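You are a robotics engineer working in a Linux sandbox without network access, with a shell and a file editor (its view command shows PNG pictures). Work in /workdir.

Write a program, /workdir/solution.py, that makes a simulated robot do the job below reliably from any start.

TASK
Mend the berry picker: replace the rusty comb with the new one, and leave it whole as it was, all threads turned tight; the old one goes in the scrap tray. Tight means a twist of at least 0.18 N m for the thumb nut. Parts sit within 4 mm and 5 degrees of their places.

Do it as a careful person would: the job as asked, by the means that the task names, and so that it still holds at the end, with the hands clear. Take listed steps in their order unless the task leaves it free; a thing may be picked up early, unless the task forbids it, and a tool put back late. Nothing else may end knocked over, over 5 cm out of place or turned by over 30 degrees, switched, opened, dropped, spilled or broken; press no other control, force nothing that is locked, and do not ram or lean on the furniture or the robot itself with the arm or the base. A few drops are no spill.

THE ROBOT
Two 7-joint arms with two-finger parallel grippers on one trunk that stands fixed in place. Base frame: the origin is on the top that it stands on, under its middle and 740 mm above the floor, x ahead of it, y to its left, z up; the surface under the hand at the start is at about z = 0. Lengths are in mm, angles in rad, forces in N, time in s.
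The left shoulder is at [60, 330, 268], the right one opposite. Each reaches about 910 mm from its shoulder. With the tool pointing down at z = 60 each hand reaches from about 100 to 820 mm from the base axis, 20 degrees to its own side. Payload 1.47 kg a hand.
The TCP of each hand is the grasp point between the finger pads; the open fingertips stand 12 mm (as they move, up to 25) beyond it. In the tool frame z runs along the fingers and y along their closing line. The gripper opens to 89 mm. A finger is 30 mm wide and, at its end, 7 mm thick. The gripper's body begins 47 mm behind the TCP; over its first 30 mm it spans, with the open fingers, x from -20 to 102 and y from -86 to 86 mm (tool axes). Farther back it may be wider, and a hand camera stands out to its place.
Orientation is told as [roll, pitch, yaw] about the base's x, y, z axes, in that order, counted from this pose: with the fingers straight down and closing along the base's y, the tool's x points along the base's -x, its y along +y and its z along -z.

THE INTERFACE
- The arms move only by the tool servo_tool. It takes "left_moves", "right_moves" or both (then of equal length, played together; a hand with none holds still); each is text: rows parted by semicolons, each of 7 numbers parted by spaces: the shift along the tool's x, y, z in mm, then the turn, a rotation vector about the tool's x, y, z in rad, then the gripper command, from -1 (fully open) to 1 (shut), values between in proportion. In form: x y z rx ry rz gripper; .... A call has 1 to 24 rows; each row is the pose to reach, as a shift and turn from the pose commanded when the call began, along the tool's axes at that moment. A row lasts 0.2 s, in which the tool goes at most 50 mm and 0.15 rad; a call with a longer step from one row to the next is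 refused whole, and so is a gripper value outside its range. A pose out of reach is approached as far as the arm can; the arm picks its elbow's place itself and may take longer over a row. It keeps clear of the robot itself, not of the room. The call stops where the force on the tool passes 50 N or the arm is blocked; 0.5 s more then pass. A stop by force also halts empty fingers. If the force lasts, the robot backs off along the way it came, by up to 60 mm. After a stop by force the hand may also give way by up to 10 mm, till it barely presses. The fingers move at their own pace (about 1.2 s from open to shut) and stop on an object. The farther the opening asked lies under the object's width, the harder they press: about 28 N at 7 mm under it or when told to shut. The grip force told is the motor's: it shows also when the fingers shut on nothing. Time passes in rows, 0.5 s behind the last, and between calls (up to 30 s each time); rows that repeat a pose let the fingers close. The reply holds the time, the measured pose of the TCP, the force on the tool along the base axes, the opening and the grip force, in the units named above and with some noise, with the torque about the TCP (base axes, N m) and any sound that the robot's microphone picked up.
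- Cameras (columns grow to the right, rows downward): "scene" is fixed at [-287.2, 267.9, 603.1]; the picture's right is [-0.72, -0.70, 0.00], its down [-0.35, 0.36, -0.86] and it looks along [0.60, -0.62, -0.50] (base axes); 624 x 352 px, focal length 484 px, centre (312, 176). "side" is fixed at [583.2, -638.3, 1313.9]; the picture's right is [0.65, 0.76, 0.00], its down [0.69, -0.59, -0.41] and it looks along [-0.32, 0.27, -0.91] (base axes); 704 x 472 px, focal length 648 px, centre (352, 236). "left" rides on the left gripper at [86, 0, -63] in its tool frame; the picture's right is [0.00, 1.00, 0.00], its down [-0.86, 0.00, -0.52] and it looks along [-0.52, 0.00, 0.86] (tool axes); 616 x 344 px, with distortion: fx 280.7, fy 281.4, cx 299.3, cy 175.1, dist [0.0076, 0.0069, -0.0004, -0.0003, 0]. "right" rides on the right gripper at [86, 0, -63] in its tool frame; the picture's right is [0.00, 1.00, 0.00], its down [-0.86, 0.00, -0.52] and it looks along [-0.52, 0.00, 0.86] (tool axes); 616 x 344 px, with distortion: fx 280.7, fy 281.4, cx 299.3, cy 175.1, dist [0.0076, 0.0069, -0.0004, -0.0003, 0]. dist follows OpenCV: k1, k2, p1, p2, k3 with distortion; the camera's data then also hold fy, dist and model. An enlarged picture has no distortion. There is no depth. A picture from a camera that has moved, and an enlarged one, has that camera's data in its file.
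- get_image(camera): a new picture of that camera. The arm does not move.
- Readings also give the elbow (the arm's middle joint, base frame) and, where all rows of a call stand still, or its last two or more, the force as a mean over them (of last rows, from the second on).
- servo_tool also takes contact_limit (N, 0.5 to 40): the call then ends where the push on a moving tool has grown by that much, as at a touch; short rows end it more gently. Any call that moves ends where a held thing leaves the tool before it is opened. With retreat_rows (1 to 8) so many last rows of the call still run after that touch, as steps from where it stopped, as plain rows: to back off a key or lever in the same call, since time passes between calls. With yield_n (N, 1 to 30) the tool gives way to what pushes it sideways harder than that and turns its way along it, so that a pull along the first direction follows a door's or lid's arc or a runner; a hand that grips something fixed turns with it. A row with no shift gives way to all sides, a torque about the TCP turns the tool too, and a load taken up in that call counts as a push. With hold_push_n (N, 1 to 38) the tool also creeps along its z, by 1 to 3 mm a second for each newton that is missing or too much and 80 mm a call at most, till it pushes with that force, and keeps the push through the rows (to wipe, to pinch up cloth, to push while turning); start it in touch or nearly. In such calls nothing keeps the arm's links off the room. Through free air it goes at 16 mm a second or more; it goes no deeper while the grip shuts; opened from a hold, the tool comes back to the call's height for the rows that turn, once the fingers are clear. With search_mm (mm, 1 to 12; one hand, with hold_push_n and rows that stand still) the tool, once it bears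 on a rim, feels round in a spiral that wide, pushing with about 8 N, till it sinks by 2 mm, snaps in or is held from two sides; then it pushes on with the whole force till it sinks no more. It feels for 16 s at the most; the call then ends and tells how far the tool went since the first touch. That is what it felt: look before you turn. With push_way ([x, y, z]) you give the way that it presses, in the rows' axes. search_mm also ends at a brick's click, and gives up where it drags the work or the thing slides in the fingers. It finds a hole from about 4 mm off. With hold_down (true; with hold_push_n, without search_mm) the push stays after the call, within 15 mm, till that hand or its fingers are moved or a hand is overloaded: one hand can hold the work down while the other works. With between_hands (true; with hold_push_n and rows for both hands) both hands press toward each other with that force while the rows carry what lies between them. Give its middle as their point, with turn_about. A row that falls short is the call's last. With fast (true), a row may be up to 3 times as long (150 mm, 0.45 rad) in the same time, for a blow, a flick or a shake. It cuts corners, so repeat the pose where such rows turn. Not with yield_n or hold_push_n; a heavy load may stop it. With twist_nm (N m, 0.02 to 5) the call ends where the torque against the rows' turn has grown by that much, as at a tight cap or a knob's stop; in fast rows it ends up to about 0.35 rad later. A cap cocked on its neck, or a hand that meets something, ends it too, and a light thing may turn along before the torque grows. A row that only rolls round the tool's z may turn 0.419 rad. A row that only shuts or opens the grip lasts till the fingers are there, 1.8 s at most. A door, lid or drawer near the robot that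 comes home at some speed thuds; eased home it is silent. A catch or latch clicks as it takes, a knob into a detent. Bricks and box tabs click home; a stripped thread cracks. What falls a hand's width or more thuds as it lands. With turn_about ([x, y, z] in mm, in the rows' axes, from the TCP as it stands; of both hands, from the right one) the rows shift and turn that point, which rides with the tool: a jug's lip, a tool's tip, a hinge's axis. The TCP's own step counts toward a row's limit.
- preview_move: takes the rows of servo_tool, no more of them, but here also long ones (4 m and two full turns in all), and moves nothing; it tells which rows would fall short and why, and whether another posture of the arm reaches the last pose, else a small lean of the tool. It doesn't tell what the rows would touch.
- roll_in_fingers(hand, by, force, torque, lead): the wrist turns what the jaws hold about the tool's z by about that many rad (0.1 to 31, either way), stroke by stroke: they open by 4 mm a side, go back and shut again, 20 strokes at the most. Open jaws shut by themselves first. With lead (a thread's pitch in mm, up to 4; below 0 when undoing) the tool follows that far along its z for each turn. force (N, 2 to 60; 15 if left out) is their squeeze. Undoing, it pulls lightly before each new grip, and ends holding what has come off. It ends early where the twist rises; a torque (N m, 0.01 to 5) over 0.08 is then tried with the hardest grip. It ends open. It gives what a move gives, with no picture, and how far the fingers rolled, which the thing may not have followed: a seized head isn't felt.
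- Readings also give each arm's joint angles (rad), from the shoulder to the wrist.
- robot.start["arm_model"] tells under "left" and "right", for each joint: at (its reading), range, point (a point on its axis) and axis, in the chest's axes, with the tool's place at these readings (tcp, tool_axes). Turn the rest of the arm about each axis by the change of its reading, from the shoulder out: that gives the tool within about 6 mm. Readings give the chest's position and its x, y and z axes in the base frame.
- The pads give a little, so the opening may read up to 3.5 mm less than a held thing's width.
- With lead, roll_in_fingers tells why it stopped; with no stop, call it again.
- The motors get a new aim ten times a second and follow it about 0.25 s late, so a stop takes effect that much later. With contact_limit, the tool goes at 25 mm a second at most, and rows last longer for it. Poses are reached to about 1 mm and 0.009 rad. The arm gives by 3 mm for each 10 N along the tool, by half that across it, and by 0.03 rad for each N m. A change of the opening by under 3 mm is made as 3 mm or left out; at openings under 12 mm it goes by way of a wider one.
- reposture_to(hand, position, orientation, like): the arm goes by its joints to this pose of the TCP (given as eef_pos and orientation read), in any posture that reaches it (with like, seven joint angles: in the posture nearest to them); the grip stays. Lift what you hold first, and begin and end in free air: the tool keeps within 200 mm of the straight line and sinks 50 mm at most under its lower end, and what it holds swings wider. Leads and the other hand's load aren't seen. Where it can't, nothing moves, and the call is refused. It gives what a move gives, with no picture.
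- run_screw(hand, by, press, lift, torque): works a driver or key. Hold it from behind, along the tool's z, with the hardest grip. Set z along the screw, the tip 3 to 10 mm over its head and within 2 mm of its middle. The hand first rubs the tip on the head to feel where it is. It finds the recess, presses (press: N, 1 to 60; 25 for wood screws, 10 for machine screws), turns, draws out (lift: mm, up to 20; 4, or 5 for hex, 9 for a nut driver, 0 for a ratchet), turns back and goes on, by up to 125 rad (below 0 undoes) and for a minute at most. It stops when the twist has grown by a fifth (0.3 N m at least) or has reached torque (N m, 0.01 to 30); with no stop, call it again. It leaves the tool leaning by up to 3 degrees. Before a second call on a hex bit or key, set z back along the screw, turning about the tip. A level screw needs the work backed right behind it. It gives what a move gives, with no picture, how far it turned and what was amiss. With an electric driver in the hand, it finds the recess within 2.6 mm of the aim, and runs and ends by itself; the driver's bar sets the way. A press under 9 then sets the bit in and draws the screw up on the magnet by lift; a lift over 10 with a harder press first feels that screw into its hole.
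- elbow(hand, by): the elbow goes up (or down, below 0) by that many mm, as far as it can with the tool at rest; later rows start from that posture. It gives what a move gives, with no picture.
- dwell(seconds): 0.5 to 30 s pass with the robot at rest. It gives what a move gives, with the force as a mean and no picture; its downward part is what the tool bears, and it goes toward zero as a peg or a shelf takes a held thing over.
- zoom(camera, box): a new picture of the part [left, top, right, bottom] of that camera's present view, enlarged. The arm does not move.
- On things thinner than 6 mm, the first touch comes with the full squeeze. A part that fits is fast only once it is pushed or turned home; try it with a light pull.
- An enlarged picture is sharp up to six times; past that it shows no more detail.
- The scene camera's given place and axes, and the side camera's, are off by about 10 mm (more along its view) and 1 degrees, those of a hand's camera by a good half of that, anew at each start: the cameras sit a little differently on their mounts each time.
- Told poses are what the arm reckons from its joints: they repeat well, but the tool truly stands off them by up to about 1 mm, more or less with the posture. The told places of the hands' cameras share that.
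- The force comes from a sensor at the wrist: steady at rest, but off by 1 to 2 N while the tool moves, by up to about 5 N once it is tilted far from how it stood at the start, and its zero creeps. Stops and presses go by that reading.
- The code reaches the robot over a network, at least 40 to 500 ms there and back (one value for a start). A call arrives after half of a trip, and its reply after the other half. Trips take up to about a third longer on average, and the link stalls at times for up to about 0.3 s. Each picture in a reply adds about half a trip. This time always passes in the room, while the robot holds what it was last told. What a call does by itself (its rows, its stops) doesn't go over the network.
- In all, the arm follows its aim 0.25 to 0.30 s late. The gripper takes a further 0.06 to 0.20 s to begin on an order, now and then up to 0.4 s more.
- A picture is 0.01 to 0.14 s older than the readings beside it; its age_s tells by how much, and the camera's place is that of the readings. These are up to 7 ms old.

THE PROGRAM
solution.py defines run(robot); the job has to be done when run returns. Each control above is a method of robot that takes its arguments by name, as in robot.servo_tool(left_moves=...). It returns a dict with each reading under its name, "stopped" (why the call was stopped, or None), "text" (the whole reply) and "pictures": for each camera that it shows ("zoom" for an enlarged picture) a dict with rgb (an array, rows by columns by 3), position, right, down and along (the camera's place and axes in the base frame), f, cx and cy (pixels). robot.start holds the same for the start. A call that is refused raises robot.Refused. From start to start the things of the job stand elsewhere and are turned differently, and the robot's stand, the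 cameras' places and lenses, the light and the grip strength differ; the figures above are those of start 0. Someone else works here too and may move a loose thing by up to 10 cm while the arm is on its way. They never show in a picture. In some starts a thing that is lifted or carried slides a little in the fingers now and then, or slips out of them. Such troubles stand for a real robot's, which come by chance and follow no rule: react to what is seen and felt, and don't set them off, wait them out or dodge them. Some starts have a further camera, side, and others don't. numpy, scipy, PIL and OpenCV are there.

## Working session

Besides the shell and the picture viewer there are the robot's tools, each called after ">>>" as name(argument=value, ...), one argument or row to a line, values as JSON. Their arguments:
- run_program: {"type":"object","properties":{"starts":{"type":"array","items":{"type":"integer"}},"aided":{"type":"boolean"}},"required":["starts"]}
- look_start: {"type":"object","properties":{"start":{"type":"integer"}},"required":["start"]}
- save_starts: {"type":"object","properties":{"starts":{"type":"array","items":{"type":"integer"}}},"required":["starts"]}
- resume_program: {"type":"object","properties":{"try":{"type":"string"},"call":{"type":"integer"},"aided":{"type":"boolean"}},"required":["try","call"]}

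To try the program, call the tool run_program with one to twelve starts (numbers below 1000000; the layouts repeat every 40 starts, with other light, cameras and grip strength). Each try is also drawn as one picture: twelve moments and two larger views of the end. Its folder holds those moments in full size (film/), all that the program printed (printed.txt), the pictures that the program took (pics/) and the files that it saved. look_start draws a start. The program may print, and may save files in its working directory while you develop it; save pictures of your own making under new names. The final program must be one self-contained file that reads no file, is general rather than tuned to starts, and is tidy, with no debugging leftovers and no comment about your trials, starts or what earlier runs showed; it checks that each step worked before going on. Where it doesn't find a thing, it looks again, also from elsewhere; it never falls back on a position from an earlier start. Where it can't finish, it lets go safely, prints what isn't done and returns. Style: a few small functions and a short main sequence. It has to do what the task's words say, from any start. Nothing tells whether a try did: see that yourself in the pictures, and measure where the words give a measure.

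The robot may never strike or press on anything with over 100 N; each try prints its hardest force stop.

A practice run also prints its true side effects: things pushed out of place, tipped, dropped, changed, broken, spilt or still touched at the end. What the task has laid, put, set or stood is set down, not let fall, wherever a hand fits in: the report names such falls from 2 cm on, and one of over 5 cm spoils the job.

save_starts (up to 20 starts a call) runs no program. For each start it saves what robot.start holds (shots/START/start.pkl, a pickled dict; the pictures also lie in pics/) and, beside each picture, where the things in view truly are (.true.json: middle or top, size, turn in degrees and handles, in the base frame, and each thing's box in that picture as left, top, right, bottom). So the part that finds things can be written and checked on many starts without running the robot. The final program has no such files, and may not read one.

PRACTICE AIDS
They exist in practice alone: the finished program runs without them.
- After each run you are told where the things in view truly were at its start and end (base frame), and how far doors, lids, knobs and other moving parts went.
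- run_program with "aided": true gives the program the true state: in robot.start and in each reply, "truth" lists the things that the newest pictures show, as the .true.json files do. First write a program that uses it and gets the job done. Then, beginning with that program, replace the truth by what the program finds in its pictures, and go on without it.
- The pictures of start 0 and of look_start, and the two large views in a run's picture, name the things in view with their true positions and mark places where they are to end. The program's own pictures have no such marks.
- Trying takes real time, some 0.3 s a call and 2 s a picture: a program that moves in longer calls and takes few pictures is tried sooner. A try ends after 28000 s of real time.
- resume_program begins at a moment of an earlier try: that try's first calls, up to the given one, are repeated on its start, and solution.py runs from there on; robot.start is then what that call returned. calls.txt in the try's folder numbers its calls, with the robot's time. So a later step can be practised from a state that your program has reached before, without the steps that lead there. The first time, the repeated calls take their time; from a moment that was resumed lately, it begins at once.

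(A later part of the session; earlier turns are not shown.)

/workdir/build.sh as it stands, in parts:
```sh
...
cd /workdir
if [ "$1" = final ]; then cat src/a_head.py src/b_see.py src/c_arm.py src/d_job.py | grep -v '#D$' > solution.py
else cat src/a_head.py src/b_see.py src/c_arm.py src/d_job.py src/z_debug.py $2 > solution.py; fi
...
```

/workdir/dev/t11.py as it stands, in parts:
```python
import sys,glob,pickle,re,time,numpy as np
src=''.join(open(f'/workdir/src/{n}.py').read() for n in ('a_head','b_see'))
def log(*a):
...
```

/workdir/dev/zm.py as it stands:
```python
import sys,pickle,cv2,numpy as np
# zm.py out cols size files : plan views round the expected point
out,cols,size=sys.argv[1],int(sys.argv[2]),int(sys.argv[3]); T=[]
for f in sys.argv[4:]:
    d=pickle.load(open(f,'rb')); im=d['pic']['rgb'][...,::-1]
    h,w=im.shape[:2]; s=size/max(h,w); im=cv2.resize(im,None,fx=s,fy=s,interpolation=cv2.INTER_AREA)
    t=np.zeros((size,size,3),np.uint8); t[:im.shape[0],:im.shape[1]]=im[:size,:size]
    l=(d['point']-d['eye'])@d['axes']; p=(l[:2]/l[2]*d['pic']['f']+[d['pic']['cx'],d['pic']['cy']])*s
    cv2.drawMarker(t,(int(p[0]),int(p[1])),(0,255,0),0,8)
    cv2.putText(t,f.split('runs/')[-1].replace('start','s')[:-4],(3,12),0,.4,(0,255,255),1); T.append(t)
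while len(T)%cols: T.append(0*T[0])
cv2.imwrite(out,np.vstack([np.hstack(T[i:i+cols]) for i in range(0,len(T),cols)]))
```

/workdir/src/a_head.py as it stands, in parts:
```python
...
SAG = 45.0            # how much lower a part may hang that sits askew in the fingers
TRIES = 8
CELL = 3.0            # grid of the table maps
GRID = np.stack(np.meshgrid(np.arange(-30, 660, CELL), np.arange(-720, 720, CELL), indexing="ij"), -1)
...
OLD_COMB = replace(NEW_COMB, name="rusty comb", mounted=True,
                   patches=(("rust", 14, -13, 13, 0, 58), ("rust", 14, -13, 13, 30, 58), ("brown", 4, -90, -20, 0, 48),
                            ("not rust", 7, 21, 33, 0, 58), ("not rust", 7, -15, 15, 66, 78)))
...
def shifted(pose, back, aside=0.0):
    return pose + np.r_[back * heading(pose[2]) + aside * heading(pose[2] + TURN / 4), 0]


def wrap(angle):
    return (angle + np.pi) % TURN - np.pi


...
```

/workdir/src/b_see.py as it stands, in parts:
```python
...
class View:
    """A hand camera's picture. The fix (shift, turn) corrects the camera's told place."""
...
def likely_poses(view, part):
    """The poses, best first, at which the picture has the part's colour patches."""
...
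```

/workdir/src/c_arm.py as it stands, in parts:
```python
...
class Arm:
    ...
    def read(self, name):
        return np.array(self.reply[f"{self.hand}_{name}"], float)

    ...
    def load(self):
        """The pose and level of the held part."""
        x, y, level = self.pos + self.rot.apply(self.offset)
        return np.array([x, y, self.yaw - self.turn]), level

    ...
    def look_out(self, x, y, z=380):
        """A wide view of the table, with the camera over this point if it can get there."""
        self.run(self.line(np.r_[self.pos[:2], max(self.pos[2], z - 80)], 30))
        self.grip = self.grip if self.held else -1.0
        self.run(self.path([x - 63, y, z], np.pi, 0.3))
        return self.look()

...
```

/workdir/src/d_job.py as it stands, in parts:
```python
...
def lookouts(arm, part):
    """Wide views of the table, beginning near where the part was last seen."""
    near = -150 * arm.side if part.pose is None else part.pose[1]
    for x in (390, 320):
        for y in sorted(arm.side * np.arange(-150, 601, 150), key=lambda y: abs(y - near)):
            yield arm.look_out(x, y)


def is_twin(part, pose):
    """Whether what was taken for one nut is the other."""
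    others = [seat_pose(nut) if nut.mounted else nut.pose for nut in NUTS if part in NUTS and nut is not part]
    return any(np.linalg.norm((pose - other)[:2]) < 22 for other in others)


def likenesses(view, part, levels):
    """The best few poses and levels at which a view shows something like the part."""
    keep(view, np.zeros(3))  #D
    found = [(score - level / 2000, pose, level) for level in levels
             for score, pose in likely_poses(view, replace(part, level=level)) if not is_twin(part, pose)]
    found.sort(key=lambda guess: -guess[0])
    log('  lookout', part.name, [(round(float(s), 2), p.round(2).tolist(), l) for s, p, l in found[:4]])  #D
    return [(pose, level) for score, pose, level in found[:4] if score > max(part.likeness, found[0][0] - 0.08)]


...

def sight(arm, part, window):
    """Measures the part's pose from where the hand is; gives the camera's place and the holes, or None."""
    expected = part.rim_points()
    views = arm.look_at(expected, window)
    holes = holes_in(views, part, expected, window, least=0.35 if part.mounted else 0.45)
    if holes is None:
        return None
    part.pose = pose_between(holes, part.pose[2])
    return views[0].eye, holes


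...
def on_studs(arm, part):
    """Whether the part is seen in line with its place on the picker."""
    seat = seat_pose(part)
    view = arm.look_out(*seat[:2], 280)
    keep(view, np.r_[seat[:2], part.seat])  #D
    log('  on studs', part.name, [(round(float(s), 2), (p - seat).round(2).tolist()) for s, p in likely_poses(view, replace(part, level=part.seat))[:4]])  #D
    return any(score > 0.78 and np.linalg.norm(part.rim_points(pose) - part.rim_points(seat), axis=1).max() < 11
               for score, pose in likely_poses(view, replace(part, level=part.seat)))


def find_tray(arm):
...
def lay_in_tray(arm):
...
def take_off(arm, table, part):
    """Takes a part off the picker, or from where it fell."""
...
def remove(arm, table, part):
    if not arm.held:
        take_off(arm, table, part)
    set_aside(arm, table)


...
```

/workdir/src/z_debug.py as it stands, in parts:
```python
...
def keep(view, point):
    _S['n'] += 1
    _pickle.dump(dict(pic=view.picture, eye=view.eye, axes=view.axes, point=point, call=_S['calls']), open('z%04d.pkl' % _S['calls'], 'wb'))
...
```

```bash
cd /workdir && python3 - <<'E'
def sub(f,a,b):
    s=open(f).read(); assert s.count(a)==1,(f,a,s.count(a)); open(f,'w').write(s.replace(a,b))
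A,B,C,D=('src/a_head.py','src/b_see.py','src/c_arm.py','src/d_job.py')
s=open(D).read(); i=s.index('def likenesses(view'); j=s.index('def sight(arm')
s=s[:i]+'''def likenesses(view, part, levels, yaw=0.0):
    """The best few poses and levels at which a view shows something like the part; low ones near this yaw first."""
    keep(view, np.zeros(3))  #D
    found = [(score, pose, level) for level in levels
             for score, pose in likely_poses(view, replace(part, level=level)) if not is_twin(part, pose)]
    found.sort(key=lambda guess: guess[2] / 2000 + abs(wrap(guess[1][2] - yaw)) / 50 - guess[0])
    log('  lookout', part.name, [(round(float(s), 2), p.round(2).tolist(), l) for s, p, l in found[:4]])  #D
    return [(pose, level) for score, pose, level in found[:4] if score > max(part.likeness, found[0][0] - 0.08)]


def guesses(arm, part):
    """Poses and levels to try: where the part was last seen, then round about, then all over the table."""
    last_seen, tried = part.pose, []
    if last_seen is not None:
        yield last_seen, part.level
        view = arm.look_out(*last_seen[:2], 280)
        for levels in (LEVELS[:1], LEVELS[1:]):
            yield from likenesses(view, part, levels, last_seen[2])
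    for view in lookouts(arm, part):
        for pose, level in likenesses(view, part, LEVELS[:1]):
            if sum(np.linalg.norm(pose - earlier) < 20 for earlier in tried) < 2:
                tried.append(pose)
                yield pose, level


def make_out(arm, part):
    """Finds a part near where it fell by its colours alone, from right above; tells whether it is there."""
    for _ in range(2):
        found = likenesses(arm.look_out(*part.pose[:2], 280), part, LEVELS, part.pose[2])
        near = [(pose, level) for pose, level in found if np.linalg.norm((pose - part.pose)[:2]) < 130]
        if not near:
            return False
        part.pose, part.level = near[0]
    return True


'''+s[j:]; open(D,'w').write(s)
sub(A,'''TRIES = 8
''','''LEVELS = (0.0, 25.0, 50.0, 75.0, 100.0)  # the heights at which a fallen part is looked for
TRIES = 8
''')
sub(D,'''    if not arm.held:
        find_tray(arm)
        take_off(arm, table, part)
    lay_in_tray(arm)''','''    if part.mounted:
        find_tray(arm)
    if not arm.held:
        take_off(arm, table, part)
    lay_in_tray(arm)''')
E
python3 - <<'E'
import time,pickle,numpy as np
src=''.join(open(f'/workdir/src/{n}.py').read() for n in ('a_head','b_see'))
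def log(*a): pass
exec(src)
np.set_printoptions(suppress=True,precision=2)
for c in (261,265,285):
    d=pickle.load(open('/workdir/runs/033_start110/z%04d.pkl'%c,'rb')); v=View(d['pic'],np.zeros(6))
    for l in (0,25): print(c,l,[(round(float(s),2),p) for s,p in likely_poses(v,replace(OLD_COMB,level=l))[:2]])
E
grep -n -E 'DROP|lookout hood|on studs hood|TRUE picker hood' runs/030_start55/log.txt | tail -22 | cut -c1-210; python3 dev/zm.py /tmp/a.png 2 616 runs/033_start110/z0261.pkl $(awk '/on studs hood/{printf "runs/030_start55/z%04d.pkl\n",$1}' runs/030_start55/log.txt | tail -1)
```

```text
261 0 [(0.97, array([ 273.  , -456.  ,    0.52])), (0.79, array([ 216.  , -453.  ,    2.36]))]
261 25 [(0.96, array([ 279.  , -456.  ,    0.65])), (0.78, array([ 225.  , -453.  ,    2.36]))]
265 0 [(0.96, array([ 270.  , -453.  ,    0.52])), (0.77, array([ 216.  , -447.  ,    2.36]))]
265 25 [(0.96, array([ 279.  , -462.  ,    0.52])), (0.76, array([ 225.  , -456.  ,    2.36]))]
285 0 [(0.97, array([ 273.  , -456.  ,    0.52])), (0.75, array([ 255.  , -510.  ,    5.11]))]
285 25 [(0.95, array([ 276.  , -456.  ,    0.52])), (0.74, array([ 258.  , -507.  ,    5.11]))]
970:1902 2857.1   lookout hood []
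971:1906 2867.2   lookout hood [(0.94, [150.0, -24.0, 0.26], 68), (0.93, [237.0, 0.0, 3.4], 68), (0.93, [204.0, -54.0, 1.83], 68), (0.93, [183.0, 33.0, 4.97], 68)]
984:1938 2912.8   lookout hood [(0.93, [153.0, -39.0, 0.26], 68), (0.93, [207.0, -69.0, 1.83], 68), (0.93, [192.0, 15.0, 4.84], 68), (0.93, [240.0, -15.0, 3.4], 68)]
997:1970 2953.7   lookout hood [(0.93, [147.0, -12.0, 0.26], 68), (0.93, [234.0, 9.0, 3.4], 68), (0.93, [210.0, -39.0, 1.96], 68), (0.93, [171.0, 42.0, 5.11], 68)]
1010:2003 3002.6   lookout hood [(0.93, [147.0, -6.0, 0.39], 68), (0.92, [207.0, -30.0, 1.96], 68), (0.92, [231.0, 27.0, 3.53], 68), (0.92, [171.0, 51.0, 5.11], 68)]
1024:2036 3043.7   lookout hood [(0.59, [213.0, -3.0, 1.83], 0.0), (0.59, [192.0, 84.0, 4.97], 0.0), (0.59, [153.0, 27.0, 0.39], 0.0), (0.59, [237.0, 63.0, 3.53], 0.0)]
1025:2040 3050.7   lookout hood []
1026:2044 3060.7   lookout hood [(0.65, [126.0, -33.0, 0.52], 50.0), (0.65, [204.0, 12.0, 3.67], 50.0), (0.65, [192.0, 18.0, 3.8], 75.0), (0.65, [120.0, -36.0, 0.65], 75.0)]
1028:2049 3074.8   on studs hood [(0.9, [0.29, 97.03, 0.17]), (0.9, [81.29, 118.03, 3.31]), (0.88, [36.29, 148.03, 4.62]), (0.87, [27.29, 61.03, 1.35])]
1035:2069 3097.5   lookout hood [(0.93, [153.0, -24.0, 0.26], 68), (0.93, [240.0, 0.0, 3.4], 68), (0.93, [183.0, 30.0, 4.97], 68), (0.93, [204.0, -57.0, 1.83], 68)]
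1050:2103 3142.0   lookout hood [(0.92, [210.0, -75.0, 1.83], 68), (0.92, [189.0, 12.0, 4.97], 68), (0.92, [243.0, -21.0, 3.4], 68), (0.92, [156.0, -42.0, 0.26], 68)]
1064:2136 3186.1   lookout hood [(0.87, [237.0, 15.0, 3.4], 68), (0.87, [159.0, -12.0, 0.39], 68), (0.86, [189.0, 48.0, 4.97], 68), (0.86, [207.0, -39.0, 1.83], 68)]
1079:2170 3227.6   lookout hood [(0.91, [210.0, -33.0, 1.96], 68), (0.91, [177.0, 51.0, 5.11], 68), (0.91, [237.0, 21.0, 3.4], 68), (0.91, [150.0, -3.0, 0.26], 68)]
1093:2203 3272.7   lookout hood [(0.61, [99.0, 141.0, 3.01], 0.0), (0.61, [9.0, 150.0, 6.15], 0.0), (0.61, [63.0, 186.0, 4.58], 0.0), (0.61, [51.0, 99.0, 1.44], 0.0)]
1094:2207 3280.1   lookout hood []
1095:2211 3289.4   lookout hood [(0.94, [150.0, -24.0, 0.26], 68), (0.93, [237.0, 0.0, 3.4], 68), (0.93, [204.0, -54.0, 1.83], 68), (0.93, [183.0, 33.0, 4.97], 68)]
1108:2243 3334.1   lookout hood [(0.93, [153.0, -39.0, 0.26], 68), (0.93, [207.0, -69.0, 1.83], 68), (0.93, [192.0, 15.0, 4.84], 68), (0.93, [240.0, -15.0, 3.4], 68)]
1121:2275 3375.2   lookout hood [(0.93, [150.0, -12.0, 0.26], 68), (0.93, [234.0, 9.0, 3.4], 68), (0.93, [210.0, -39.0, 1.96], 68), (0.93, [171.0, 42.0, 5.11], 68)]
1136:2310 3424.7   lookout hood [(0.93, [147.0, -6.0, 0.39], 68), (0.92, [207.0, -30.0, 1.96], 68), (0.92, [231.0, 27.0, 3.53], 68), (0.92, [171.0, 51.0, 5.11], 68)]
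1150:2343 3465.6   lookout hood [(0.59, [213.0, 0.0, 1.83], 0.0), (0.59, [189.0, 84.0, 4.97], 0.0), (0.59, [153.0, 30.0, 0.39], 0.0), (0.59, [237.0, 63.0, 3.53], 0.0)]
1151:2347 3472.7   lookout hood []
1152:2351 3483.9   lookout hood [(0.66, [126.0, -33.0, 0.52], 50.0), (0.65, [204.0, 12.0, 3.67], 50.0), (0.65, [192.0, 12.0, 3.67], 75.0), (0.65, [120.0, -36.0, 0.65], 75.0)]
```

View /tmp/a.png

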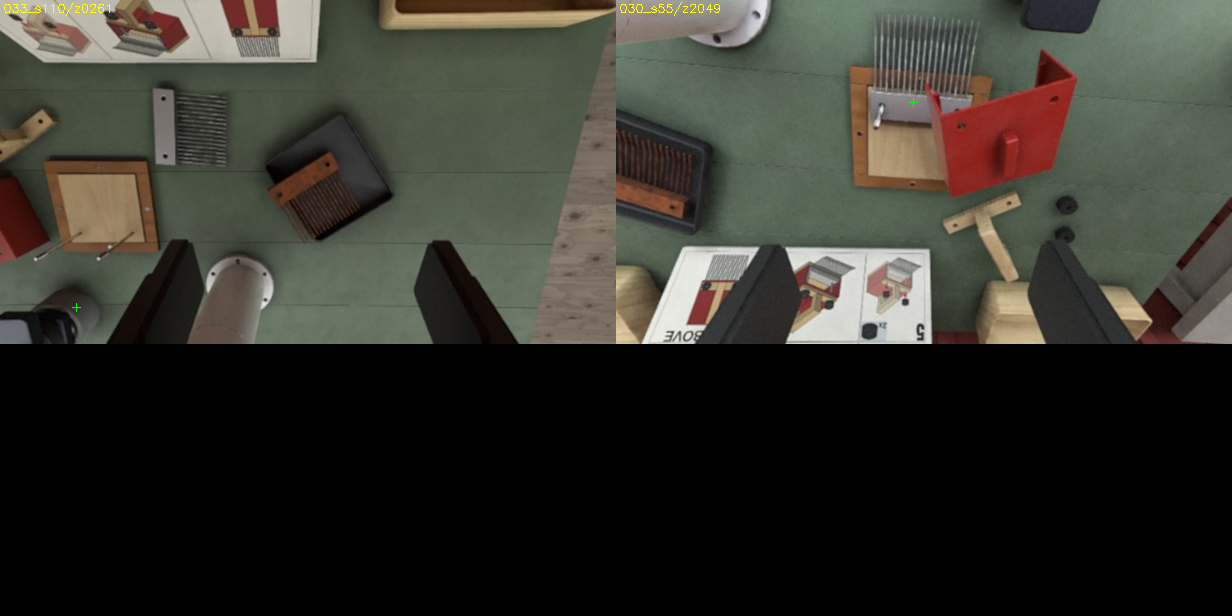

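```bash
cd /workdir && python3 dev/zm.py /tmp/a.png 2 616 runs/030_start55/z2044.pkl runs/030_start55/z2069.pkl runs/032_start61/z0274.pkl runs/033_start100/z0395.pkl;  python3 -c "
import cv2,numpy as np
a=cv2.imread('/tmp/a.png'); cv2.imwrite('/tmp/a.png',np.vstack([a[:350],a[616:966]]))"; grep -E 'DROP|TROUBLE|TRUE picker hood' runs/030_start55/log.txt | tail -14 | cut -c1-160; awk '$1>=2040 && $1<=2046' runs/030_start55/log.txt | cut -c1-250
```

```text
 463  863.6      TRUE picker hood (191.0, 92.0, 39.0) -75.0 0
 464  865.1   TROUBLE the hood did not go onto the studs [189.4, 93.4, 189.4] [-0.002, -0.002, 0.259] F[-0.5, 0.5, -0.5] T[-0.07, -0.06, 0.02] w23.7 g0.1 
 482  886.2      TRUE picker hood (150.0, 129.0, 39.0) -77.0 0
 511  929.7      TRUE picker hood (150.0, 128.0, 39.0) -76.0 0
 512  931.4      TRUE picker hood (151.0, 128.0, 159.0) -76.0 0
 517  937.3      TRUE picker hood (180.0, -13.0, 65.0) -72.0 20
 517  937.3   DROP hood [164. -76. 120.] from studs [-7. 24.]
 519  940.2   TROUBLE the left hand did not get to [ 212. -100.  209.] [211.8, -100.5, 209.3] [-0.002, 0.0, -0.007] F[-0.4, 0.2, -0.3] T[-0.03, -0.05, 0.01] w0.
 827 1356.1   TROUBLE the hood is not to be found within reach [75.6, -24.7, 280.0] [0.002, 0.295, 3.142] F[-0.2, 1.4, 0.6] T[-0.2, 0.0, -0.05] w88.5 g0.1 
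1132 1790.1   TROUBLE the hood is not to be found within reach [75.1, -24.3, 279.9] [0.002, 0.302, 3.14] F[-0.7, 1.8, 1.5] T[-0.25, -0.02, -0.07] w88.8 g0.0 
1439 2211.8   TROUBLE the hood is not to be found within reach [76.3, -24.7, 279.6] [0.002, 0.3, -3.14] F[-0.3, 1.4, 1.3] T[-0.18, 0.0, -0.07] w88.5 g0.1 
1741 2636.4   TROUBLE the hood is not to be found within reach [74.5, -24.1, 282.1] [0.002, 0.3, -3.141] F[-0.5, 1.5, 1.3] T[-0.2, -0.02, -0.08] w88.8 g0.0 
2044 3060.7   TROUBLE the hood is not to be found within reach [73.7, -23.4, 280.5] [0.002, 0.302, 3.138] F[-1.1, 1.2, 0.7] T[-0.17, -0.13, -0.06] w88.8 g0.1 
2351 3483.9   TROUBLE the hood is not to be found within reach [73.7, -22.7, 278.9] [-0.003, 0.306, 3.138] F[-1.1, 1.7, 0.5] T[-0.24, -0.12, -0.08] w88.8 g0.0 
2040 3050.7   lookout hood []
2044 3060.7   lookout hood [(0.65, [126.0, -33.0, 0.52], 50.0), (0.65, [204.0, 12.0, 3.67], 50.0), (0.65, [192.0, 18.0, 3.8], 75.0), (0.65, [120.0, -36.0, 0.65], 75.0)]
2044 3060.7   TROUBLE the hood is not to be found within reach [73.7, -23.4, 280.5] [0.002, 0.302, 3.138] F[-1.1, 1.2, 0.7] T[-0.17, -0.13, -0.06] w88.8 g0.1 
```

View /tmp/a.png

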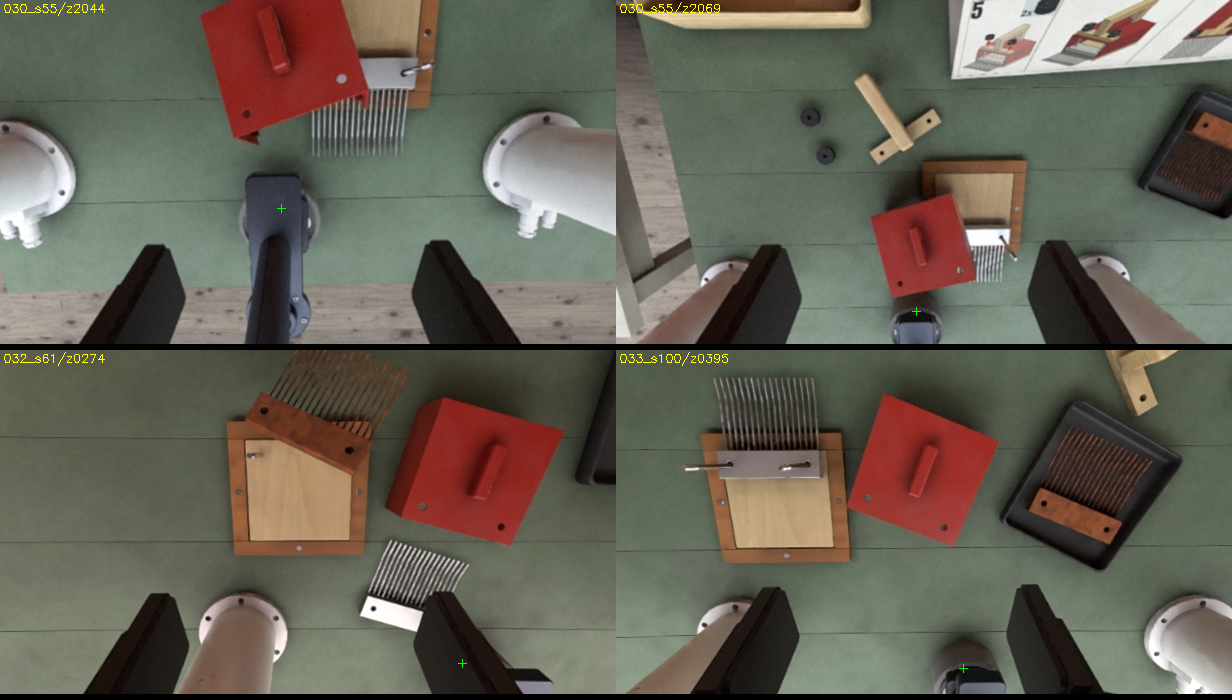

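```bash
cd /workdir && python3 - <<'E'
def sub(f,a,b):
    s=open(f).read(); assert s.count(a)==1,(f,a,s.count(a)); open(f,'w').write(s.replace(a,b))
A,B,C,D=('src/a_head.py','src/b_see.py','src/c_arm.py','src/d_job.py')
sub(D,'''def is_twin(part, pose):''','''def look_over(arm, part, pose):
    """A close view that has the part in its middle if it lies at this pose."""
    x, y, _ = shifted(pose, part.middle)
    return arm.look_out(x + 40, y, 290)


def is_twin(part, pose):''')
sub(D,'view = arm.look_out(*last_seen[:2], 280)','view = look_over(arm, part, last_seen)')
sub(D,'likenesses(arm.look_out(*part.pose[:2], 280), part','likenesses(look_over(arm, part, part.pose), part')
sub(D,'view = arm.look_out(*seat[:2], 280)','view = look_over(arm, part, seat)')
E
sed -i 's/_P = 0.012/_P = 0.022\n_CAP = 1200/' /tmp/x3.py; cp /tmp/x3.py dev/inject.py; ./build.sh dev /tmp/x3.py
```

```text
1196 solution.py
```

>>> run_program(
  starts=[80,81,88,98,119,110,87,99,92,95,106,86],
  aided=true,
)

```text
start 80: the program ran to its end; ended at 789 s after 1022 calls; force stops 0; side effects: none; picture: runs/034_start80/film.png
truly, at the start (base frame, mm): new comb middle [307.0, -287.0, 7.0], turned -89.0 degrees; picker hood middle [215.0, -100.0, 51.0], turned -90.0 degrees; picker handle middle [217.0, -100.0, 106.0], turned -90.0 degrees; thumb nut middle [170.0, -54.0, 92.0], turned -90.0 degrees; thumb nut middle [170.0, -146.0, 92.0], turned -90.0 degrees; rusty comb middle [128.0, -100.0, 19.0], turned -90.0 degrees; scrap tray top [222.0, -539.0, 4.0], turned -76.0 degrees; picker leaflet middle [541.0, -199.0, 133.0], turned -86.0 degrees; picker sole middle [215.0, -100.0, 49.0], turned -90.0 degrees; scrap tray middle [222.0, -539.0, 11.0], turned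 -76.0 degrees; berry punnet middle [570.0, 200.0, 35.0], turned -90.0 degrees; berry punnet middle [570.0, -700.0, 35.0], turned -90.0 degrees
truly, at the end (base frame, mm): new comb middle [307.0, -287.0, 7.0], turned -89.0 degrees; picker hood middle [214.0, -101.0, 51.0], turned -90.0 degrees; picker handle middle [216.0, -101.0, 106.0], turned -90.0 degrees; thumb nut middle [169.0, -55.0, 92.0], turned -90.0 degrees; thumb nut middle [205.0, -55.0, 82.0], turned -6.0 degrees; rusty comb middle [127.0, -100.0, 19.0], turned -91.0 degrees; scrap tray top [222.0, -539.0, 4.0], turned -76.0 degrees; picker sole middle [214.0, -101.0, 49.0], turned -90.0 degrees; picker leaflet middle [541.0, -199.0, 133.0], turned -86.0 degrees
Stopped: something is in the way at the thumb nut. Not done: remove (thumb nut), remove (thumb nut), remove (handle), remove (hood), scrap (rusty comb), fit (new comb), fit (hood), fit (handle), fit (thumb nut), fit (thumb nut)

start 81: the program ran to its end; ended at 1505 s after 1027 calls; force stops 0; side effects: none; picture: runs/034_start81/film.png
truly, at the start (base frame, mm): new comb middle [181.0, 65.0, 7.0], turned -9.0 degrees; picker hood middle [265.0, 250.0, 51.0], turned -90.0 degrees; picker handle middle [267.0, 250.0, 106.0], turned -90.0 degrees; thumb nut middle [220.0, 296.0, 92.0], turned -90.0 degrees; thumb nut middle [220.0, 204.0, 92.0], turned -90.0 degrees; rusty comb middle [178.0, 250.0, 19.0], turned -90.0 degrees; scrap tray top [188.0, -144.0, 4.0], turned -87.0 degrees; picker leaflet middle [576.0, 172.0, 133.0], turned -92.0 degrees; berry punnet middle [620.0, 550.0, 35.0], turned -90.0 degrees; picker sole middle [265.0, 250.0, 49.0], turned -90.0 degrees
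truly, at the end (base frame, mm): new comb middle [181.0, 65.0, 7.0], turned -9.0 degrees; picker hood middle [345.0, 60.0, 39.0], turned -111.0 degrees; picker handle middle [438.0, -373.0, 32.0], turned 17.0 degrees; thumb nut middle [347.0, -300.0, 9.0], turned -58.0 degrees; thumb nut middle [382.0, -248.0, 9.0], turned -97.0 degrees; rusty comb middle [182.0, -145.0, 11.0], turned 93.0 degrees; scrap tray top [188.0, -144.0, 4.0], turned -87.0 degrees; scrap tray middle [188.0, -144.0, 11.0], turned -87.0 degrees
Stopped: the rusty comb is not to be found within reach. Not done: scrap (rusty comb), fit (new comb), fit (hood), fit (handle), fit (thumb nut), fit (thumb nut), turn_round (picker)

start 88: the program ran to its end; ended at 1546 s after 665 calls; force stops 0; side effects: none; picture: runs/034_start88/film.png
truly, at the start (base frame, mm): new comb middle [218.0, -264.0, 7.0], turned 166.0 degrees; picker hood middle [215.0, -100.0, 51.0], turned -90.0 degrees; picker handle middle [217.0, -100.0, 106.0], turned -90.0 degrees; thumb nut middle [170.0, -54.0, 92.0], turned -90.0 degrees; thumb nut middle [170.0, -146.0, 92.0], turned -90.0 degrees; rusty comb middle [128.0, -100.0, 19.0], turned -90.0 degrees; scrap tray top [95.0, -514.0, 4.0], turned -123.0 degrees; picker leaflet middle [445.0, -312.0, 133.0], turned -82.0 degrees; berry punnet middle [570.0, 200.0, 35.0], turned -90.0 degrees; picker sole middle [215.0, -100.0, 49.0], turned -90.0 degrees; berry punnet middle [570.0, -700.0, 35.0], turned -90.0 degrees
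truly, at the end (base frame, mm): new comb middle [128.0, -102.0, 19.0], turned -88.0 degrees; picker hood middle [215.0, -101.0, 51.0], turned -89.0 degrees; picker handle middle [217.0, -99.0, 106.0], turned -89.0 degrees; thumb nut middle [170.0, -54.0, 92.0], turned -153.0 degrees; thumb nut middle [171.0, -146.0, 92.0], turned -146.0 degrees; rusty comb middle [89.0, -519.0, 11.0], turned -127.0 degrees; scrap tray top [95.0, -514.0, 4.0], turned -123.0 degrees; picker sole middle [215.0, -100.0, 49.0], turned -89.0 degrees; picker leaflet middle [445.0, -312.0, 133.0], turned -82.0 degrees
The picker is mended.

start 98: the program ran to its end; ended at 1376 s after 713 calls; force stops 0; side effects: none; picture: runs/034_start98/film.png
truly, at the start (base frame, mm): new comb middle [256.0, -269.0, 7.0], turned 119.0 degrees; picker hood middle [215.0, -100.0, 51.0], turned -90.0 degrees; picker handle middle [217.0, -100.0, 106.0], turned -90.0 degrees; thumb nut middle [170.0, -54.0, 92.0], turned -90.0 degrees; thumb nut middle [170.0, -146.0, 92.0], turned -90.0 degrees; rusty comb middle [128.0, -100.0, 19.0], turned -90.0 degrees; scrap tray top [218.0, -512.0, 4.0], turned -67.0 degrees; picker leaflet middle [545.0, -309.0, 133.0], turned -90.0 degrees; scrap tray middle [218.0, -512.0, 11.0], turned -67.0 degrees; berry punnet middle [570.0, -700.0, 35.0], turned -90.0 degrees; picker sole middle [215.0, -100.0, 49.0], turned -90.0 degrees; berry punnet middle [570.0, 200.0, 35.0], turned -90.0 degrees
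truly, at the end (base frame, mm): new comb middle [181.0, -117.0, 67.0], turned -64.0 degrees; picker hood middle [194.0, 93.0, 39.0], turned -76.0 degrees; picker handle middle [399.0, -15.0, 32.0], turned -60.0 degrees; thumb nut middle [306.0, 155.0, 9.0], turned 58.0 degrees; thumb nut middle [320.0, 93.0, 9.0], turned 22.0 degrees; rusty comb middle [215.0, -511.0, 11.0], turned -68.0 degrees; scrap tray top [218.0, -512.0, 4.0], turned -67.0 degrees; picker sole middle [214.0, -99.0, 49.0], turned -90.0 degrees
Stopped: the new comb is not to be found within reach. Not done: fit (new comb), fit (hood), fit (handle), fit (thumb nut), fit (thumb nut)

start 119: the program ran to its end; ended at 2345 s after 1006 calls; force stops 0; side effects: none; picture: runs/034_start119/film.png
truly, at the start (base frame, mm): new comb middle [228.0, -286.0, 7.0], turned -70.0 degrees; picker hood middle [215.0, -100.0, 51.0], turned -90.0 degrees; picker handle middle [217.0, -100.0, 106.0], turned -90.0 degrees; thumb nut middle [170.0, -54.0, 92.0], turned -90.0 degrees; thumb nut middle [170.0, -146.0, 92.0], turned -90.0 degrees; rusty comb middle [128.0, -100.0, 19.0], turned -90.0 degrees; picker sole middle [215.0, -100.0, 49.0], turned -90.0 degrees; picker leaflet middle [491.0, -311.0, 133.0], turned -96.0 degrees; scrap tray middle [246.0, -505.0, 11.0], turned -82.0 degrees; berry punnet middle [570.0, 200.0, 35.0], turned -90.0 degrees
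truly, at the end (base frame, mm): new comb middle [128.0, -98.0, 19.0], turned -90.0 degrees; picker hood middle [215.0, -98.0, 51.0], turned -90.0 degrees; picker handle middle [216.0, -98.0, 106.0], turned -90.0 degrees; thumb nut middle [169.0, -53.0, 92.0], turned -69.0 degrees; thumb nut middle [170.0, -145.0, 92.0], turned -113.0 degrees; rusty comb middle [239.0, -504.0, 11.0], turned -83.0 degrees; scrap tray top [246.0, -505.0, 4.0], turned -82.0 degrees; picker sole middle [215.0, -99.0, 49.0], turned -90.0 degrees
Stopped: the nut did not come down on the handle. Not done: fit (thumb nut)

start 110: the program ran to its end; ended at 1630 s after 889 calls; force stops 0; side effects: none; picture: runs/034_start110/film.png
truly, at the start (base frame, mm): new comb middle [351.0, -266.0, 7.0], turned -5.0 degrees; picker hood middle [215.0, -100.0, 51.0], turned -90.0 degrees; picker handle middle [217.0, -100.0, 106.0], turned -90.0 degrees; thumb nut middle [170.0, -54.0, 92.0], turned -90.0 degrees; thumb nut middle [170.0, -146.0, 92.0], turned -90.0 degrees; rusty comb middle [128.0, -100.0, 19.0], turned -90.0 degrees; scrap tray top [269.0, -493.0, 4.0], turned -56.0 degrees; scrap tray middle [269.0, -493.0, 11.0], turned -56.0 degrees; picker leaflet middle [550.0, -257.0, 133.0], turned -90.0 degrees; picker sole middle [215.0, -100.0, 49.0], turned -90.0 degrees; berry punnet middle [570.0, -700.0, 35.0], turned -90.0 degrees; berry punnet middle [570.0, 200.0, 35.0], turned -90.0 degrees
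truly, at the end (base frame, mm): new comb middle [128.0, -101.0, 19.0], turned -89.0 degrees; picker hood middle [215.0, -100.0, 51.0], turned -89.0 degrees; picker handle middle [217.0, -100.0, 106.0], turned -89.0 degrees; thumb nut middle [169.0, -55.0, 92.0], turned 168.0 degrees; thumb nut middle [171.0, -147.0, 92.0], turned 12.0 degrees; rusty comb middle [265.0, -494.0, 11.0], turned -61.0 degrees; scrap tray top [269.0, -493.0, 4.0], turned -56.0 degrees; picker sole middle [215.0, -100.0, 49.0], turned -89.0 degrees
The picker is mended.

start 87: the program ran to its end; ended at 1719 s after 1156 calls; force stops 0; side effects: none; picture: runs/034_start87/film.png
truly, at the start (base frame, mm): new comb middle [226.0, 70.0, 7.0], turned 140.0 degrees; picker hood middle [265.0, 250.0, 51.0], turned -90.0 degrees; picker handle middle [267.0, 250.0, 106.0], turned -90.0 degrees; thumb nut middle [220.0, 296.0, 92.0], turned -90.0 degrees; thumb nut middle [220.0, 204.0, 92.0], turned -90.0 degrees; rusty comb middle [178.0, 250.0, 19.0], turned -90.0 degrees; scrap tray top [316.0, -179.0, 4.0], turned -57.0 degrees; picker leaflet middle [563.0, 149.0, 133.0], turned -91.0 degrees; scrap tray middle [316.0, -179.0, 11.0], turned -57.0 degrees; picker sole middle [265.0, 250.0, 49.0], turned -90.0 degrees; berry punnet middle [620.0, 550.0, 35.0], turned -90.0 degrees
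truly, at the end (base frame, mm): new comb middle [226.0, 70.0, 7.0], turned 140.0 degrees; picker hood middle [134.0, 112.0, 39.0], turned 123.0 degrees; picker handle middle [373.0, 11.0, 32.0], turned -117.0 degrees; thumb nut middle [365.0, -441.0, 9.0], turned -65.0 degrees; thumb nut middle [318.0, -398.0, 9.0], turned 13.0 degrees; rusty comb middle [353.0, 249.0, 16.0], turned 90.0 degrees; scrap tray top [316.0, -179.0, 4.0], turned -57.0 degrees; picker sole middle [266.0, 249.0, 49.0], turned 90.0 degrees
Stopped: the jaws did not shut squarely on the hood. Not done: remove (hood), scrap (rusty comb), fit (new comb), fit (hood), fit (handle), fit (thumb nut), fit (thumb nut), turn_round (picker)

start 99: the program ran to its end; ended at 1242 s after 591 calls; force stops 0; side effects: none; picture: runs/034_start99/film.png
truly, at the start (base frame, mm): new comb middle [237.0, -278.0, 7.0], turned 33.0 degrees; picker hood middle [215.0, -100.0, 51.0], turned -90.0 degrees; picker handle middle [217.0, -100.0, 106.0], turned -90.0 degrees; thumb nut middle [170.0, -54.0, 92.0], turned -90.0 degrees; thumb nut middle [170.0, -146.0, 92.0], turned -90.0 degrees; rusty comb middle [128.0, -100.0, 19.0], turned -90.0 degrees; scrap tray top [176.0, -534.0, 4.0], turned -122.0 degrees; picker leaflet middle [543.0, -286.0, 133.0], turned -86.0 degrees; berry punnet middle [570.0, 200.0, 35.0], turned -90.0 degrees; picker sole middle [215.0, -100.0, 49.0], turned -90.0 degrees; scrap tray middle [176.0, -534.0, 11.0], turned -122.0 degrees
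truly, at the end (base frame, mm): new comb middle [128.0, -102.0, 19.0], turned -88.0 degrees; picker hood middle [214.0, -100.0, 51.0], turned -89.0 degrees; picker handle middle [216.0, -99.0, 106.0], turned -89.0 degrees; thumb nut middle [169.0, -55.0, 92.0], turned 160.0 degrees; thumb nut middle [171.0, -147.0, 92.0], turned -111.0 degrees; rusty comb middle [171.0, -531.0, 11.0], turned -120.0 degrees; scrap tray top [176.0, -534.0, 4.0], turned -122.0 degrees; picker sole middle [215.0, -100.0, 49.0], turned -89.0 degrees
The picker is mended.

start 92: the program ran to its end; ended at 1886 s after 1200 calls; force stops 0; side effects: none; picture: runs/034_start92/film.png
truly, at the start (base frame, mm): new comb middle [172.0, 83.0, 7.0], turned 106.0 degrees; picker hood middle [265.0, 250.0, 51.0], turned -90.0 degrees; picker handle middle [267.0, 250.0, 106.0], turned -90.0 degrees; thumb nut middle [220.0, 296.0, 92.0], turned -90.0 degrees; thumb nut middle [220.0, 204.0, 92.0], turned -90.0 degrees; rusty comb middle [178.0, 250.0, 19.0], turned -90.0 degrees; scrap tray top [266.0, -190.0, 4.0], turned -114.0 degrees; picker leaflet middle [562.0, 154.0, 133.0], turned -100.0 degrees; picker sole middle [265.0, 250.0, 49.0], turned -90.0 degrees; scrap tray middle [266.0, -190.0, 11.0], turned -114.0 degrees
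truly, at the end (base frame, mm): new comb middle [353.0, 250.0, 19.0], turned 91.0 degrees; picker hood middle [266.0, 249.0, 51.0], turned 90.0 degrees; picker handle middle [264.0, 249.0, 106.0], turned 90.0 degrees; thumb nut middle [279.0, 205.0, 87.0], turned -104.0 degrees; thumb nut middle [311.0, 295.0, 92.0], turned 10.0 degrees; rusty comb middle [276.0, -193.0, 11.0], turned 68.0 degrees; scrap tray top [266.0, -190.0, 4.0], turned -114.0 degrees; picker sole middle [266.0, 249.0, 49.0], turned 90.0 degrees; picker leaflet middle [562.0, 154.0, 133.0], turned -100.0 degrees; scrap tray middle [266.0, -190.0, 11.0], turned -114.0 degrees
        ~~~~~~~~~~~~~~~~^^^^^^^^^^^^^
  File "solution.py", line 1158, in call
    if _S['calls'] > _CAP: raise SystemError('cap')
                           ^^^^^^^^^^^^^^^^^^^^^^^^
SystemError: cap

start 95: the program ran to its end; ended at 1261 s after 653 calls; force stops 0; side effects: none; picture: runs/034_start95/film.png
truly, at the start (base frame, mm): new comb middle [294.0, -286.0, 7.0], turned -100.0 degrees; picker hood middle [215.0, -100.0, 51.0], turned -90.0 degrees; picker handle middle [217.0, -100.0, 106.0], turned -90.0 degrees; thumb nut middle [170.0, -54.0, 92.0], turned -90.0 degrees; thumb nut middle [170.0, -146.0, 92.0], turned -90.0 degrees; rusty comb middle [128.0, -100.0, 19.0], turned -90.0 degrees; scrap tray top [299.0, -480.0, 4.0], turned -112.0 degrees; picker leaflet middle [534.0, -265.0, 133.0], turned -87.0 degrees; scrap tray middle [299.0, -480.0, 11.0], turned -112.0 degrees; berry punnet middle [570.0, 200.0, 35.0], turned -90.0 degrees; picker sole middle [215.0, -100.0, 49.0], turned -90.0 degrees; berry punnet middle [570.0, -700.0, 35.0], turned -90.0 degrees
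truly, at the end (base frame, mm): new comb middle [294.0, -286.0, 7.0], turned -100.0 degrees; picker hood middle [216.0, -101.0, 51.0], turned -90.0 degrees; picker handle middle [380.0, 21.0, 32.0], turned -23.0 degrees; thumb nut middle [291.0, 197.0, 9.0], turned 6.0 degrees; thumb nut middle [320.0, 139.0, 9.0], turned 26.0 degrees; rusty comb middle [129.0, -100.0, 19.0], turned -90.0 degrees; scrap tray top [299.0, -480.0, 4.0], turned -112.0 degrees; picker sole middle [216.0, -101.0, 49.0], turned -90.0 degrees; picker leaflet middle [534.0, -265.0, 133.0], turned -87.0 degrees
Stopped: the handle is not to be found within reach. Not done: remove (handle), remove (hood), scrap (rusty comb), fit (new comb), fit (hood), fit (handle), fit (thumb nut), fit (thumb nut)

start 106: the program ran to its end; ended at 1606 s after 895 calls; force stops 0; side effects: none; picture: runs/034_start106/film.png
truly, at the start (base frame, mm): new comb middle [269.0, -283.0, 7.0], turned -128.0 degrees; picker hood middle [215.0, -100.0, 51.0], turned -90.0 degrees; picker handle middle [217.0, -100.0, 106.0], turned -90.0 degrees; thumb nut middle [170.0, -54.0, 92.0], turned -90.0 degrees; thumb nut middle [170.0, -146.0, 92.0], turned -90.0 degrees; rusty comb middle [128.0, -100.0, 19.0], turned -90.0 degrees; scrap tray top [208.0, -527.0, 4.0], turned -106.0 degrees; picker leaflet middle [539.0, -187.0, 133.0], turned -94.0 degrees; picker sole middle [215.0, -100.0, 49.0], turned -90.0 degrees; scrap tray middle [208.0, -527.0, 11.0], turned -106.0 degrees; berry punnet middle [570.0, 200.0, 35.0], turned -90.0 degrees
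truly, at the end (base frame, mm): new comb middle [130.0, -98.0, 19.0], turned -90.0 degrees; picker hood middle [216.0, -100.0, 51.0], turned -90.0 degrees; picker handle middle [327.0, 66.0, 30.0], turned -4.0 degrees; thumb nut middle [354.0, 200.0, 9.0], turned 5.0 degrees; thumb nut middle [296.0, 170.0, 9.0], turned 31.0 degrees; rusty comb middle [206.0, -527.0, 11.0], turned -105.0 degrees; scrap tray top [208.0, -527.0, 4.0], turned -106.0 degrees; picker sole middle [216.0, -99.0, 49.0], turned -90.0 degrees; picker leaflet middle [539.0, -187.0, 133.0], turned -94.0 degrees
Stopped: the handle is not to be found within reach. Not done: fit (handle), fit (thumb nut), fit (thumb nut)

start 86: the program ran to its end; ended at 1396 s after 761 calls; force stops 0; side effects: none; picture: runs/034_start86/film.png
truly, at the start (base frame, mm): new comb middle [389.0, 100.0, 7.0], turned -81.0 degrees; picker hood middle [265.0, 250.0, 51.0], turned -90.0 degrees; picker handle middle [267.0, 250.0, 106.0], turned -90.0 degrees; thumb nut middle [220.0, 296.0, 92.0], turned -90.0 degrees; thumb nut middle [220.0, 204.0, 92.0], turned -90.0 degrees; rusty comb middle [178.0, 250.0, 19.0], turned -90.0 degrees; scrap tray top [212.0, -120.0, 4.0], turned -105.0 degrees; picker leaflet middle [608.0, 179.0, 133.0], turned -93.0 degrees; picker sole middle [265.0, 250.0, 49.0], turned -90.0 degrees; scrap tray middle [212.0, -120.0, 11.0], turned -105.0 degrees; berry punnet middle [620.0, 550.0, 35.0], turned -90.0 degrees
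truly, at the end (base frame, mm): new comb middle [177.0, 250.0, 19.0], turned -89.0 degrees; picker hood middle [264.0, 251.0, 51.0], turned -89.0 degrees; picker handle middle [265.0, 250.0, 106.0], turned -90.0 degrees; thumb nut middle [219.0, 297.0, 92.0], turned -128.0 degrees; thumb nut middle [219.0, 205.0, 92.0], turned -83.0 degrees; rusty comb middle [219.0, -121.0, 11.0], turned 75.0 degrees; scrap tray top [212.0, -120.0, 4.0], turned -105.0 degrees; picker sole middle [264.0, 251.0, 49.0], turned -90.0 degrees; picker leaflet middle [608.0, 179.0, 133.0], turned -93.0 degrees
The picker is mended.
```

```bash
cd /workdir; for r in runs/034_*; do echo "--- $r"; grep -E 'TROUBLE|ASKEW|DROP|touch' $r/log.txt | sed -E 's/ +/ /g; s/(TROUBLE[^[]*)\[.*/\1/; s/^ ?([0-9]+) [0-9.]+/\1/' | tr '\n' ';' | cut -c1-900; echo; done
```

```text
--- runs/034_start106
307 DROP new comb [172. -99. 100.] from studs [-0. 0.];309 TROUBLE the left hand did not get to ;487 touch new comb 10.8;518 stop left [170.5, -98.8, 50.6] [0.001, -0.038, 1.567] F[-0.2, -0.2, -1.3] T[-0.01, -0.06, 0.1] w33.6 g27.9 the left tool went since the first touch: [-1.7, 2.3, -72.7];594 DROP handle [241. -34. 120.] from studs [69. 64.];596 TROUBLE the left hand did not get to ;670 TROUBLE the handle is not to be found within reach ;744 TROUBLE the handle is not to be found within reach ;818 TROUBLE the handle is not to be found within reach ;892 TROUBLE the handle is not to be found within reach ;

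--- runs/034_start110
300 DROP new comb [ 203. -142. 120.] from studs [ 33. -42.];302 TROUBLE the left hand did not get to ;354 touch new comb 7.9;385 stop left [170.0, -102.5, 46.4] [-0.007, 0.016, 1.552] F[-0.2, 0.4, -0.1] T[0.01, 0.01, 0.04] w31.9 g27.7 the left tool went since the first touch: [0.4, -3.3, -79.6];398 TROUBLE the left hand did not get to ;450 touch new comb 9.6;481 stop left [170.8, -99.3, 45.3] [-0.01, 0.011, 1.568] F[-0.3, 0.5, -1.2] T[-0.09, -0.08, 0.02] w31.9 g27.9 the left tool went since the first touch: [-0.8, -3.2, -80.0];503 TROUBLE the new comb did not go onto the studs ;695 DROP thumb nut [255. 13. 162.] from studs [ 85. 112.];697 TROUBLE the left hand did not get to ;739 TROUBLE the left hand did not get to ;753 stop left [171.1, -145.7, 117.3] [0.0, 0.004, 1.562] F[-0.4, 0.3, 0.7] T[-0.11, -0.05, 0.01] w28.3 g27.9 the left tool went since the first touch: [0.3, 2.5, -7.4] | sto

--- runs/034_start119
132 DROP thumb nut [297. 174. 153.] from studs [126. 273.];134 TROUBLE the thumb nut has slipped out ;231 DROP hood [149. 84. 100.] from studs [-22. 182.];233 TROUBLE the hood has slipped out ;417 TROUBLE the left hand did not get to a height of 209 ;560 DROP thumb nut [ 171. -144. 162.] from studs [ 0. -46.];562 TROUBLE the left hand did not get to ;601 TROUBLE something is in the way at the thumb nut ;645 stop left [169.1, -143.1, 123.8] [-0.01, 0.012, 1.566] F[1.1, -3.4, 4.7] T[-0.05, 0.22, -0.04] w26.7 g28.2 the left tool went since the first touch: [-1.3, 1.5, -0.3];718 TROUBLE the left hand did not get to ;752 DROP thumb nut [190. -15. 162.] from studs [19. 84.];754 TROUBLE the left hand did not get to ;839 TROUBLE the nut did not come down on the handle ;879 TROUBLE the nut did not come down on the handle ;915 TROUBLE the nut did not come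 down on the handle ;940 touch thumb nut 83

--- runs/034_start80
85 DROP thumb nut [209. -40. 162.] from studs [41. 60.];87 TROUBLE the left hand did not get to ;919 touch thumb nut 82.8;926 TROUBLE something is in the way at the thumb nut ;947 touch thumb nut 75.3;958 TROUBLE something is in the way at the thumb nut ;979 touch thumb nut 73.0;988 TROUBLE something is in the way at the thumb nut ;1009 touch thumb nut 73.0;1018 TROUBLE something is in the way at the thumb nut ;

--- runs/034_start81
208 DROP handle [300. 230. 119.] from studs [-10. -20.];210 TROUBLE the right hand did not get to ;263 touch handle 89.1;270 TROUBLE something is in the way at the handle ;291 touch handle 88.2;298 TROUBLE something is in the way at the handle ;319 touch handle 88.6;417 DROP rusty comb [ 153. -144. 76.] from studs [-158. -394.];419 TROUBLE the rusty comb has slipped out ;446 TROUBLE something is in the way at the rusty comb ;588 TROUBLE the rusty comb is not to be found within reach ;733 TROUBLE the rusty comb is not to be found within reach ;879 TROUBLE the rusty comb is not to be found within reach ;1024 TROUBLE the rusty comb is not to be found within reach ;

--- runs/034_start86
246 DROP hood [234. 178. 120.] from studs [-75. -72.];248 TROUBLE the right hand did not get to ;288 touch hood 20.3;306 ASKEW hood;312 ASKEW hood;434 DROP hood [228. 179. 120.] from studs [-81. -72.];436 TROUBLE the right hand did not get to ;

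--- runs/034_start87
141 DROP thumb nut [ 270. -125. 162.] from studs [ -41. -374.];143 TROUBLE the right hand did not get to ;168 TROUBLE something is in the way at the thumb nut ;192 TROUBLE something is in the way at the thumb nut ;216 TROUBLE something is in the way at the thumb nut ;356 DROP hood [313. 231. 120.] from studs [ 2. -17.];358 TROUBLE the right hand did not get to ;546 touch hood 0;555 TROUBLE the jaws did not shut squarely on the hood ;743 touch hood 0;754 TROUBLE the jaws did not shut squarely on the hood ;942 touch hood 0;951 TROUBLE the jaws did not shut squarely on the hood ;1141 touch hood 0;1152 TROUBLE the jaws did not shut squarely on the hood ;

--- runs/034_start88
82 TROUBLE the left hand did not get to ;301 DROP rusty comb [ 120. -543. 113.] from studs [ -48. -444.];303 TROUBLE the rusty comb has slipped out ;620 stop left [170.3, -52.4, 118.0] [-0.004, 0.005, 1.576] F[-0.1, -2.6, -0.4] T[0.24, -0.05, 0.01] w27.1 g27.8 the left tool went since the first touch: [1.9, -0.2, -0.3] | stopped in row 2 (left hand): it sank and bears again, or is held from two sides; the commanded pose is now the measured one;

--- runs/034_start92
146 DROP thumb nut [ 405. -361. 147.] from studs [ 93. -610.];148 TROUBLE the thumb nut has slipped out ;252 DROP handle [282. 69. 120.] from studs [ -28. -180.];254 TROUBLE the right hand did not get to ;419 DROP new comb [311. 250. 93.] from studs [-0. 0.];427 TROUBLE the new comb has slipped out ;440 touch new comb 11.2;579 stop right [310.3, 294.7, 117.1] [-0.002, 0.0, -1.571] F[-0.7, 1.1, 0.3] T[-0.12, -0.04, 0.01] w28.8 g28.3 the right tool went since the first touch: [-1.9, -1.9, -7.4] | stopped in row 2 (right hand): it sank and bears again, or is held from two sides; the commanded pose is now the measured one;658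 DROP thumb nut [312. 203. 133.] from studs [ 1. -46.];660 TROUBLE the right hand did not get to ;1192 touch thumb nut 83.0;

--- runs/034_start95
162 TROUBLE the left hand did not get to ;287 TROUBLE the handle is not to be found within reach ;412 TROUBLE the handle is not to be found within reach ;532 TROUBLE the handle is not to be found within reach ;650 TROUBLE the handle is not to be found within reach ;

--- runs/034_start98
301 DROP new comb [ 181. -123. 120.] from studs [ 13. -23.];303 TROUBLE the left hand did not get to ;403 TROUBLE the new comb is not to be found within reach ;510 TROUBLE the new comb is not to be found within reach ;610 TROUBLE the new comb is not to be found within reach ;710 TROUBLE the new comb is not to be found within reach ;

--- runs/034_start99
457 stop left [169.0, -146.0, 118.0] [0.0, 0.004, 1.569] F[-0.3, -0.4, 1.0] T[0.02, -0.09, -0.01] w27.2 g28.1 the left tool went since the first touch: [0.4, 0.6, -6.8] | stopped in row 2 (left hand): it sank and bears again, or is held from two sides; the commanded pose is now the measured one;542 stop left [169.1, -53.3, 117.2] [0.003, 0.017, 1.576] F[-0.1, -2.3, 9.1] T[0.05, 0.01, -0.01] w28.8 g27.2 the left tool went since the first touch: [-0.2, 1.8, -0.1];
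```

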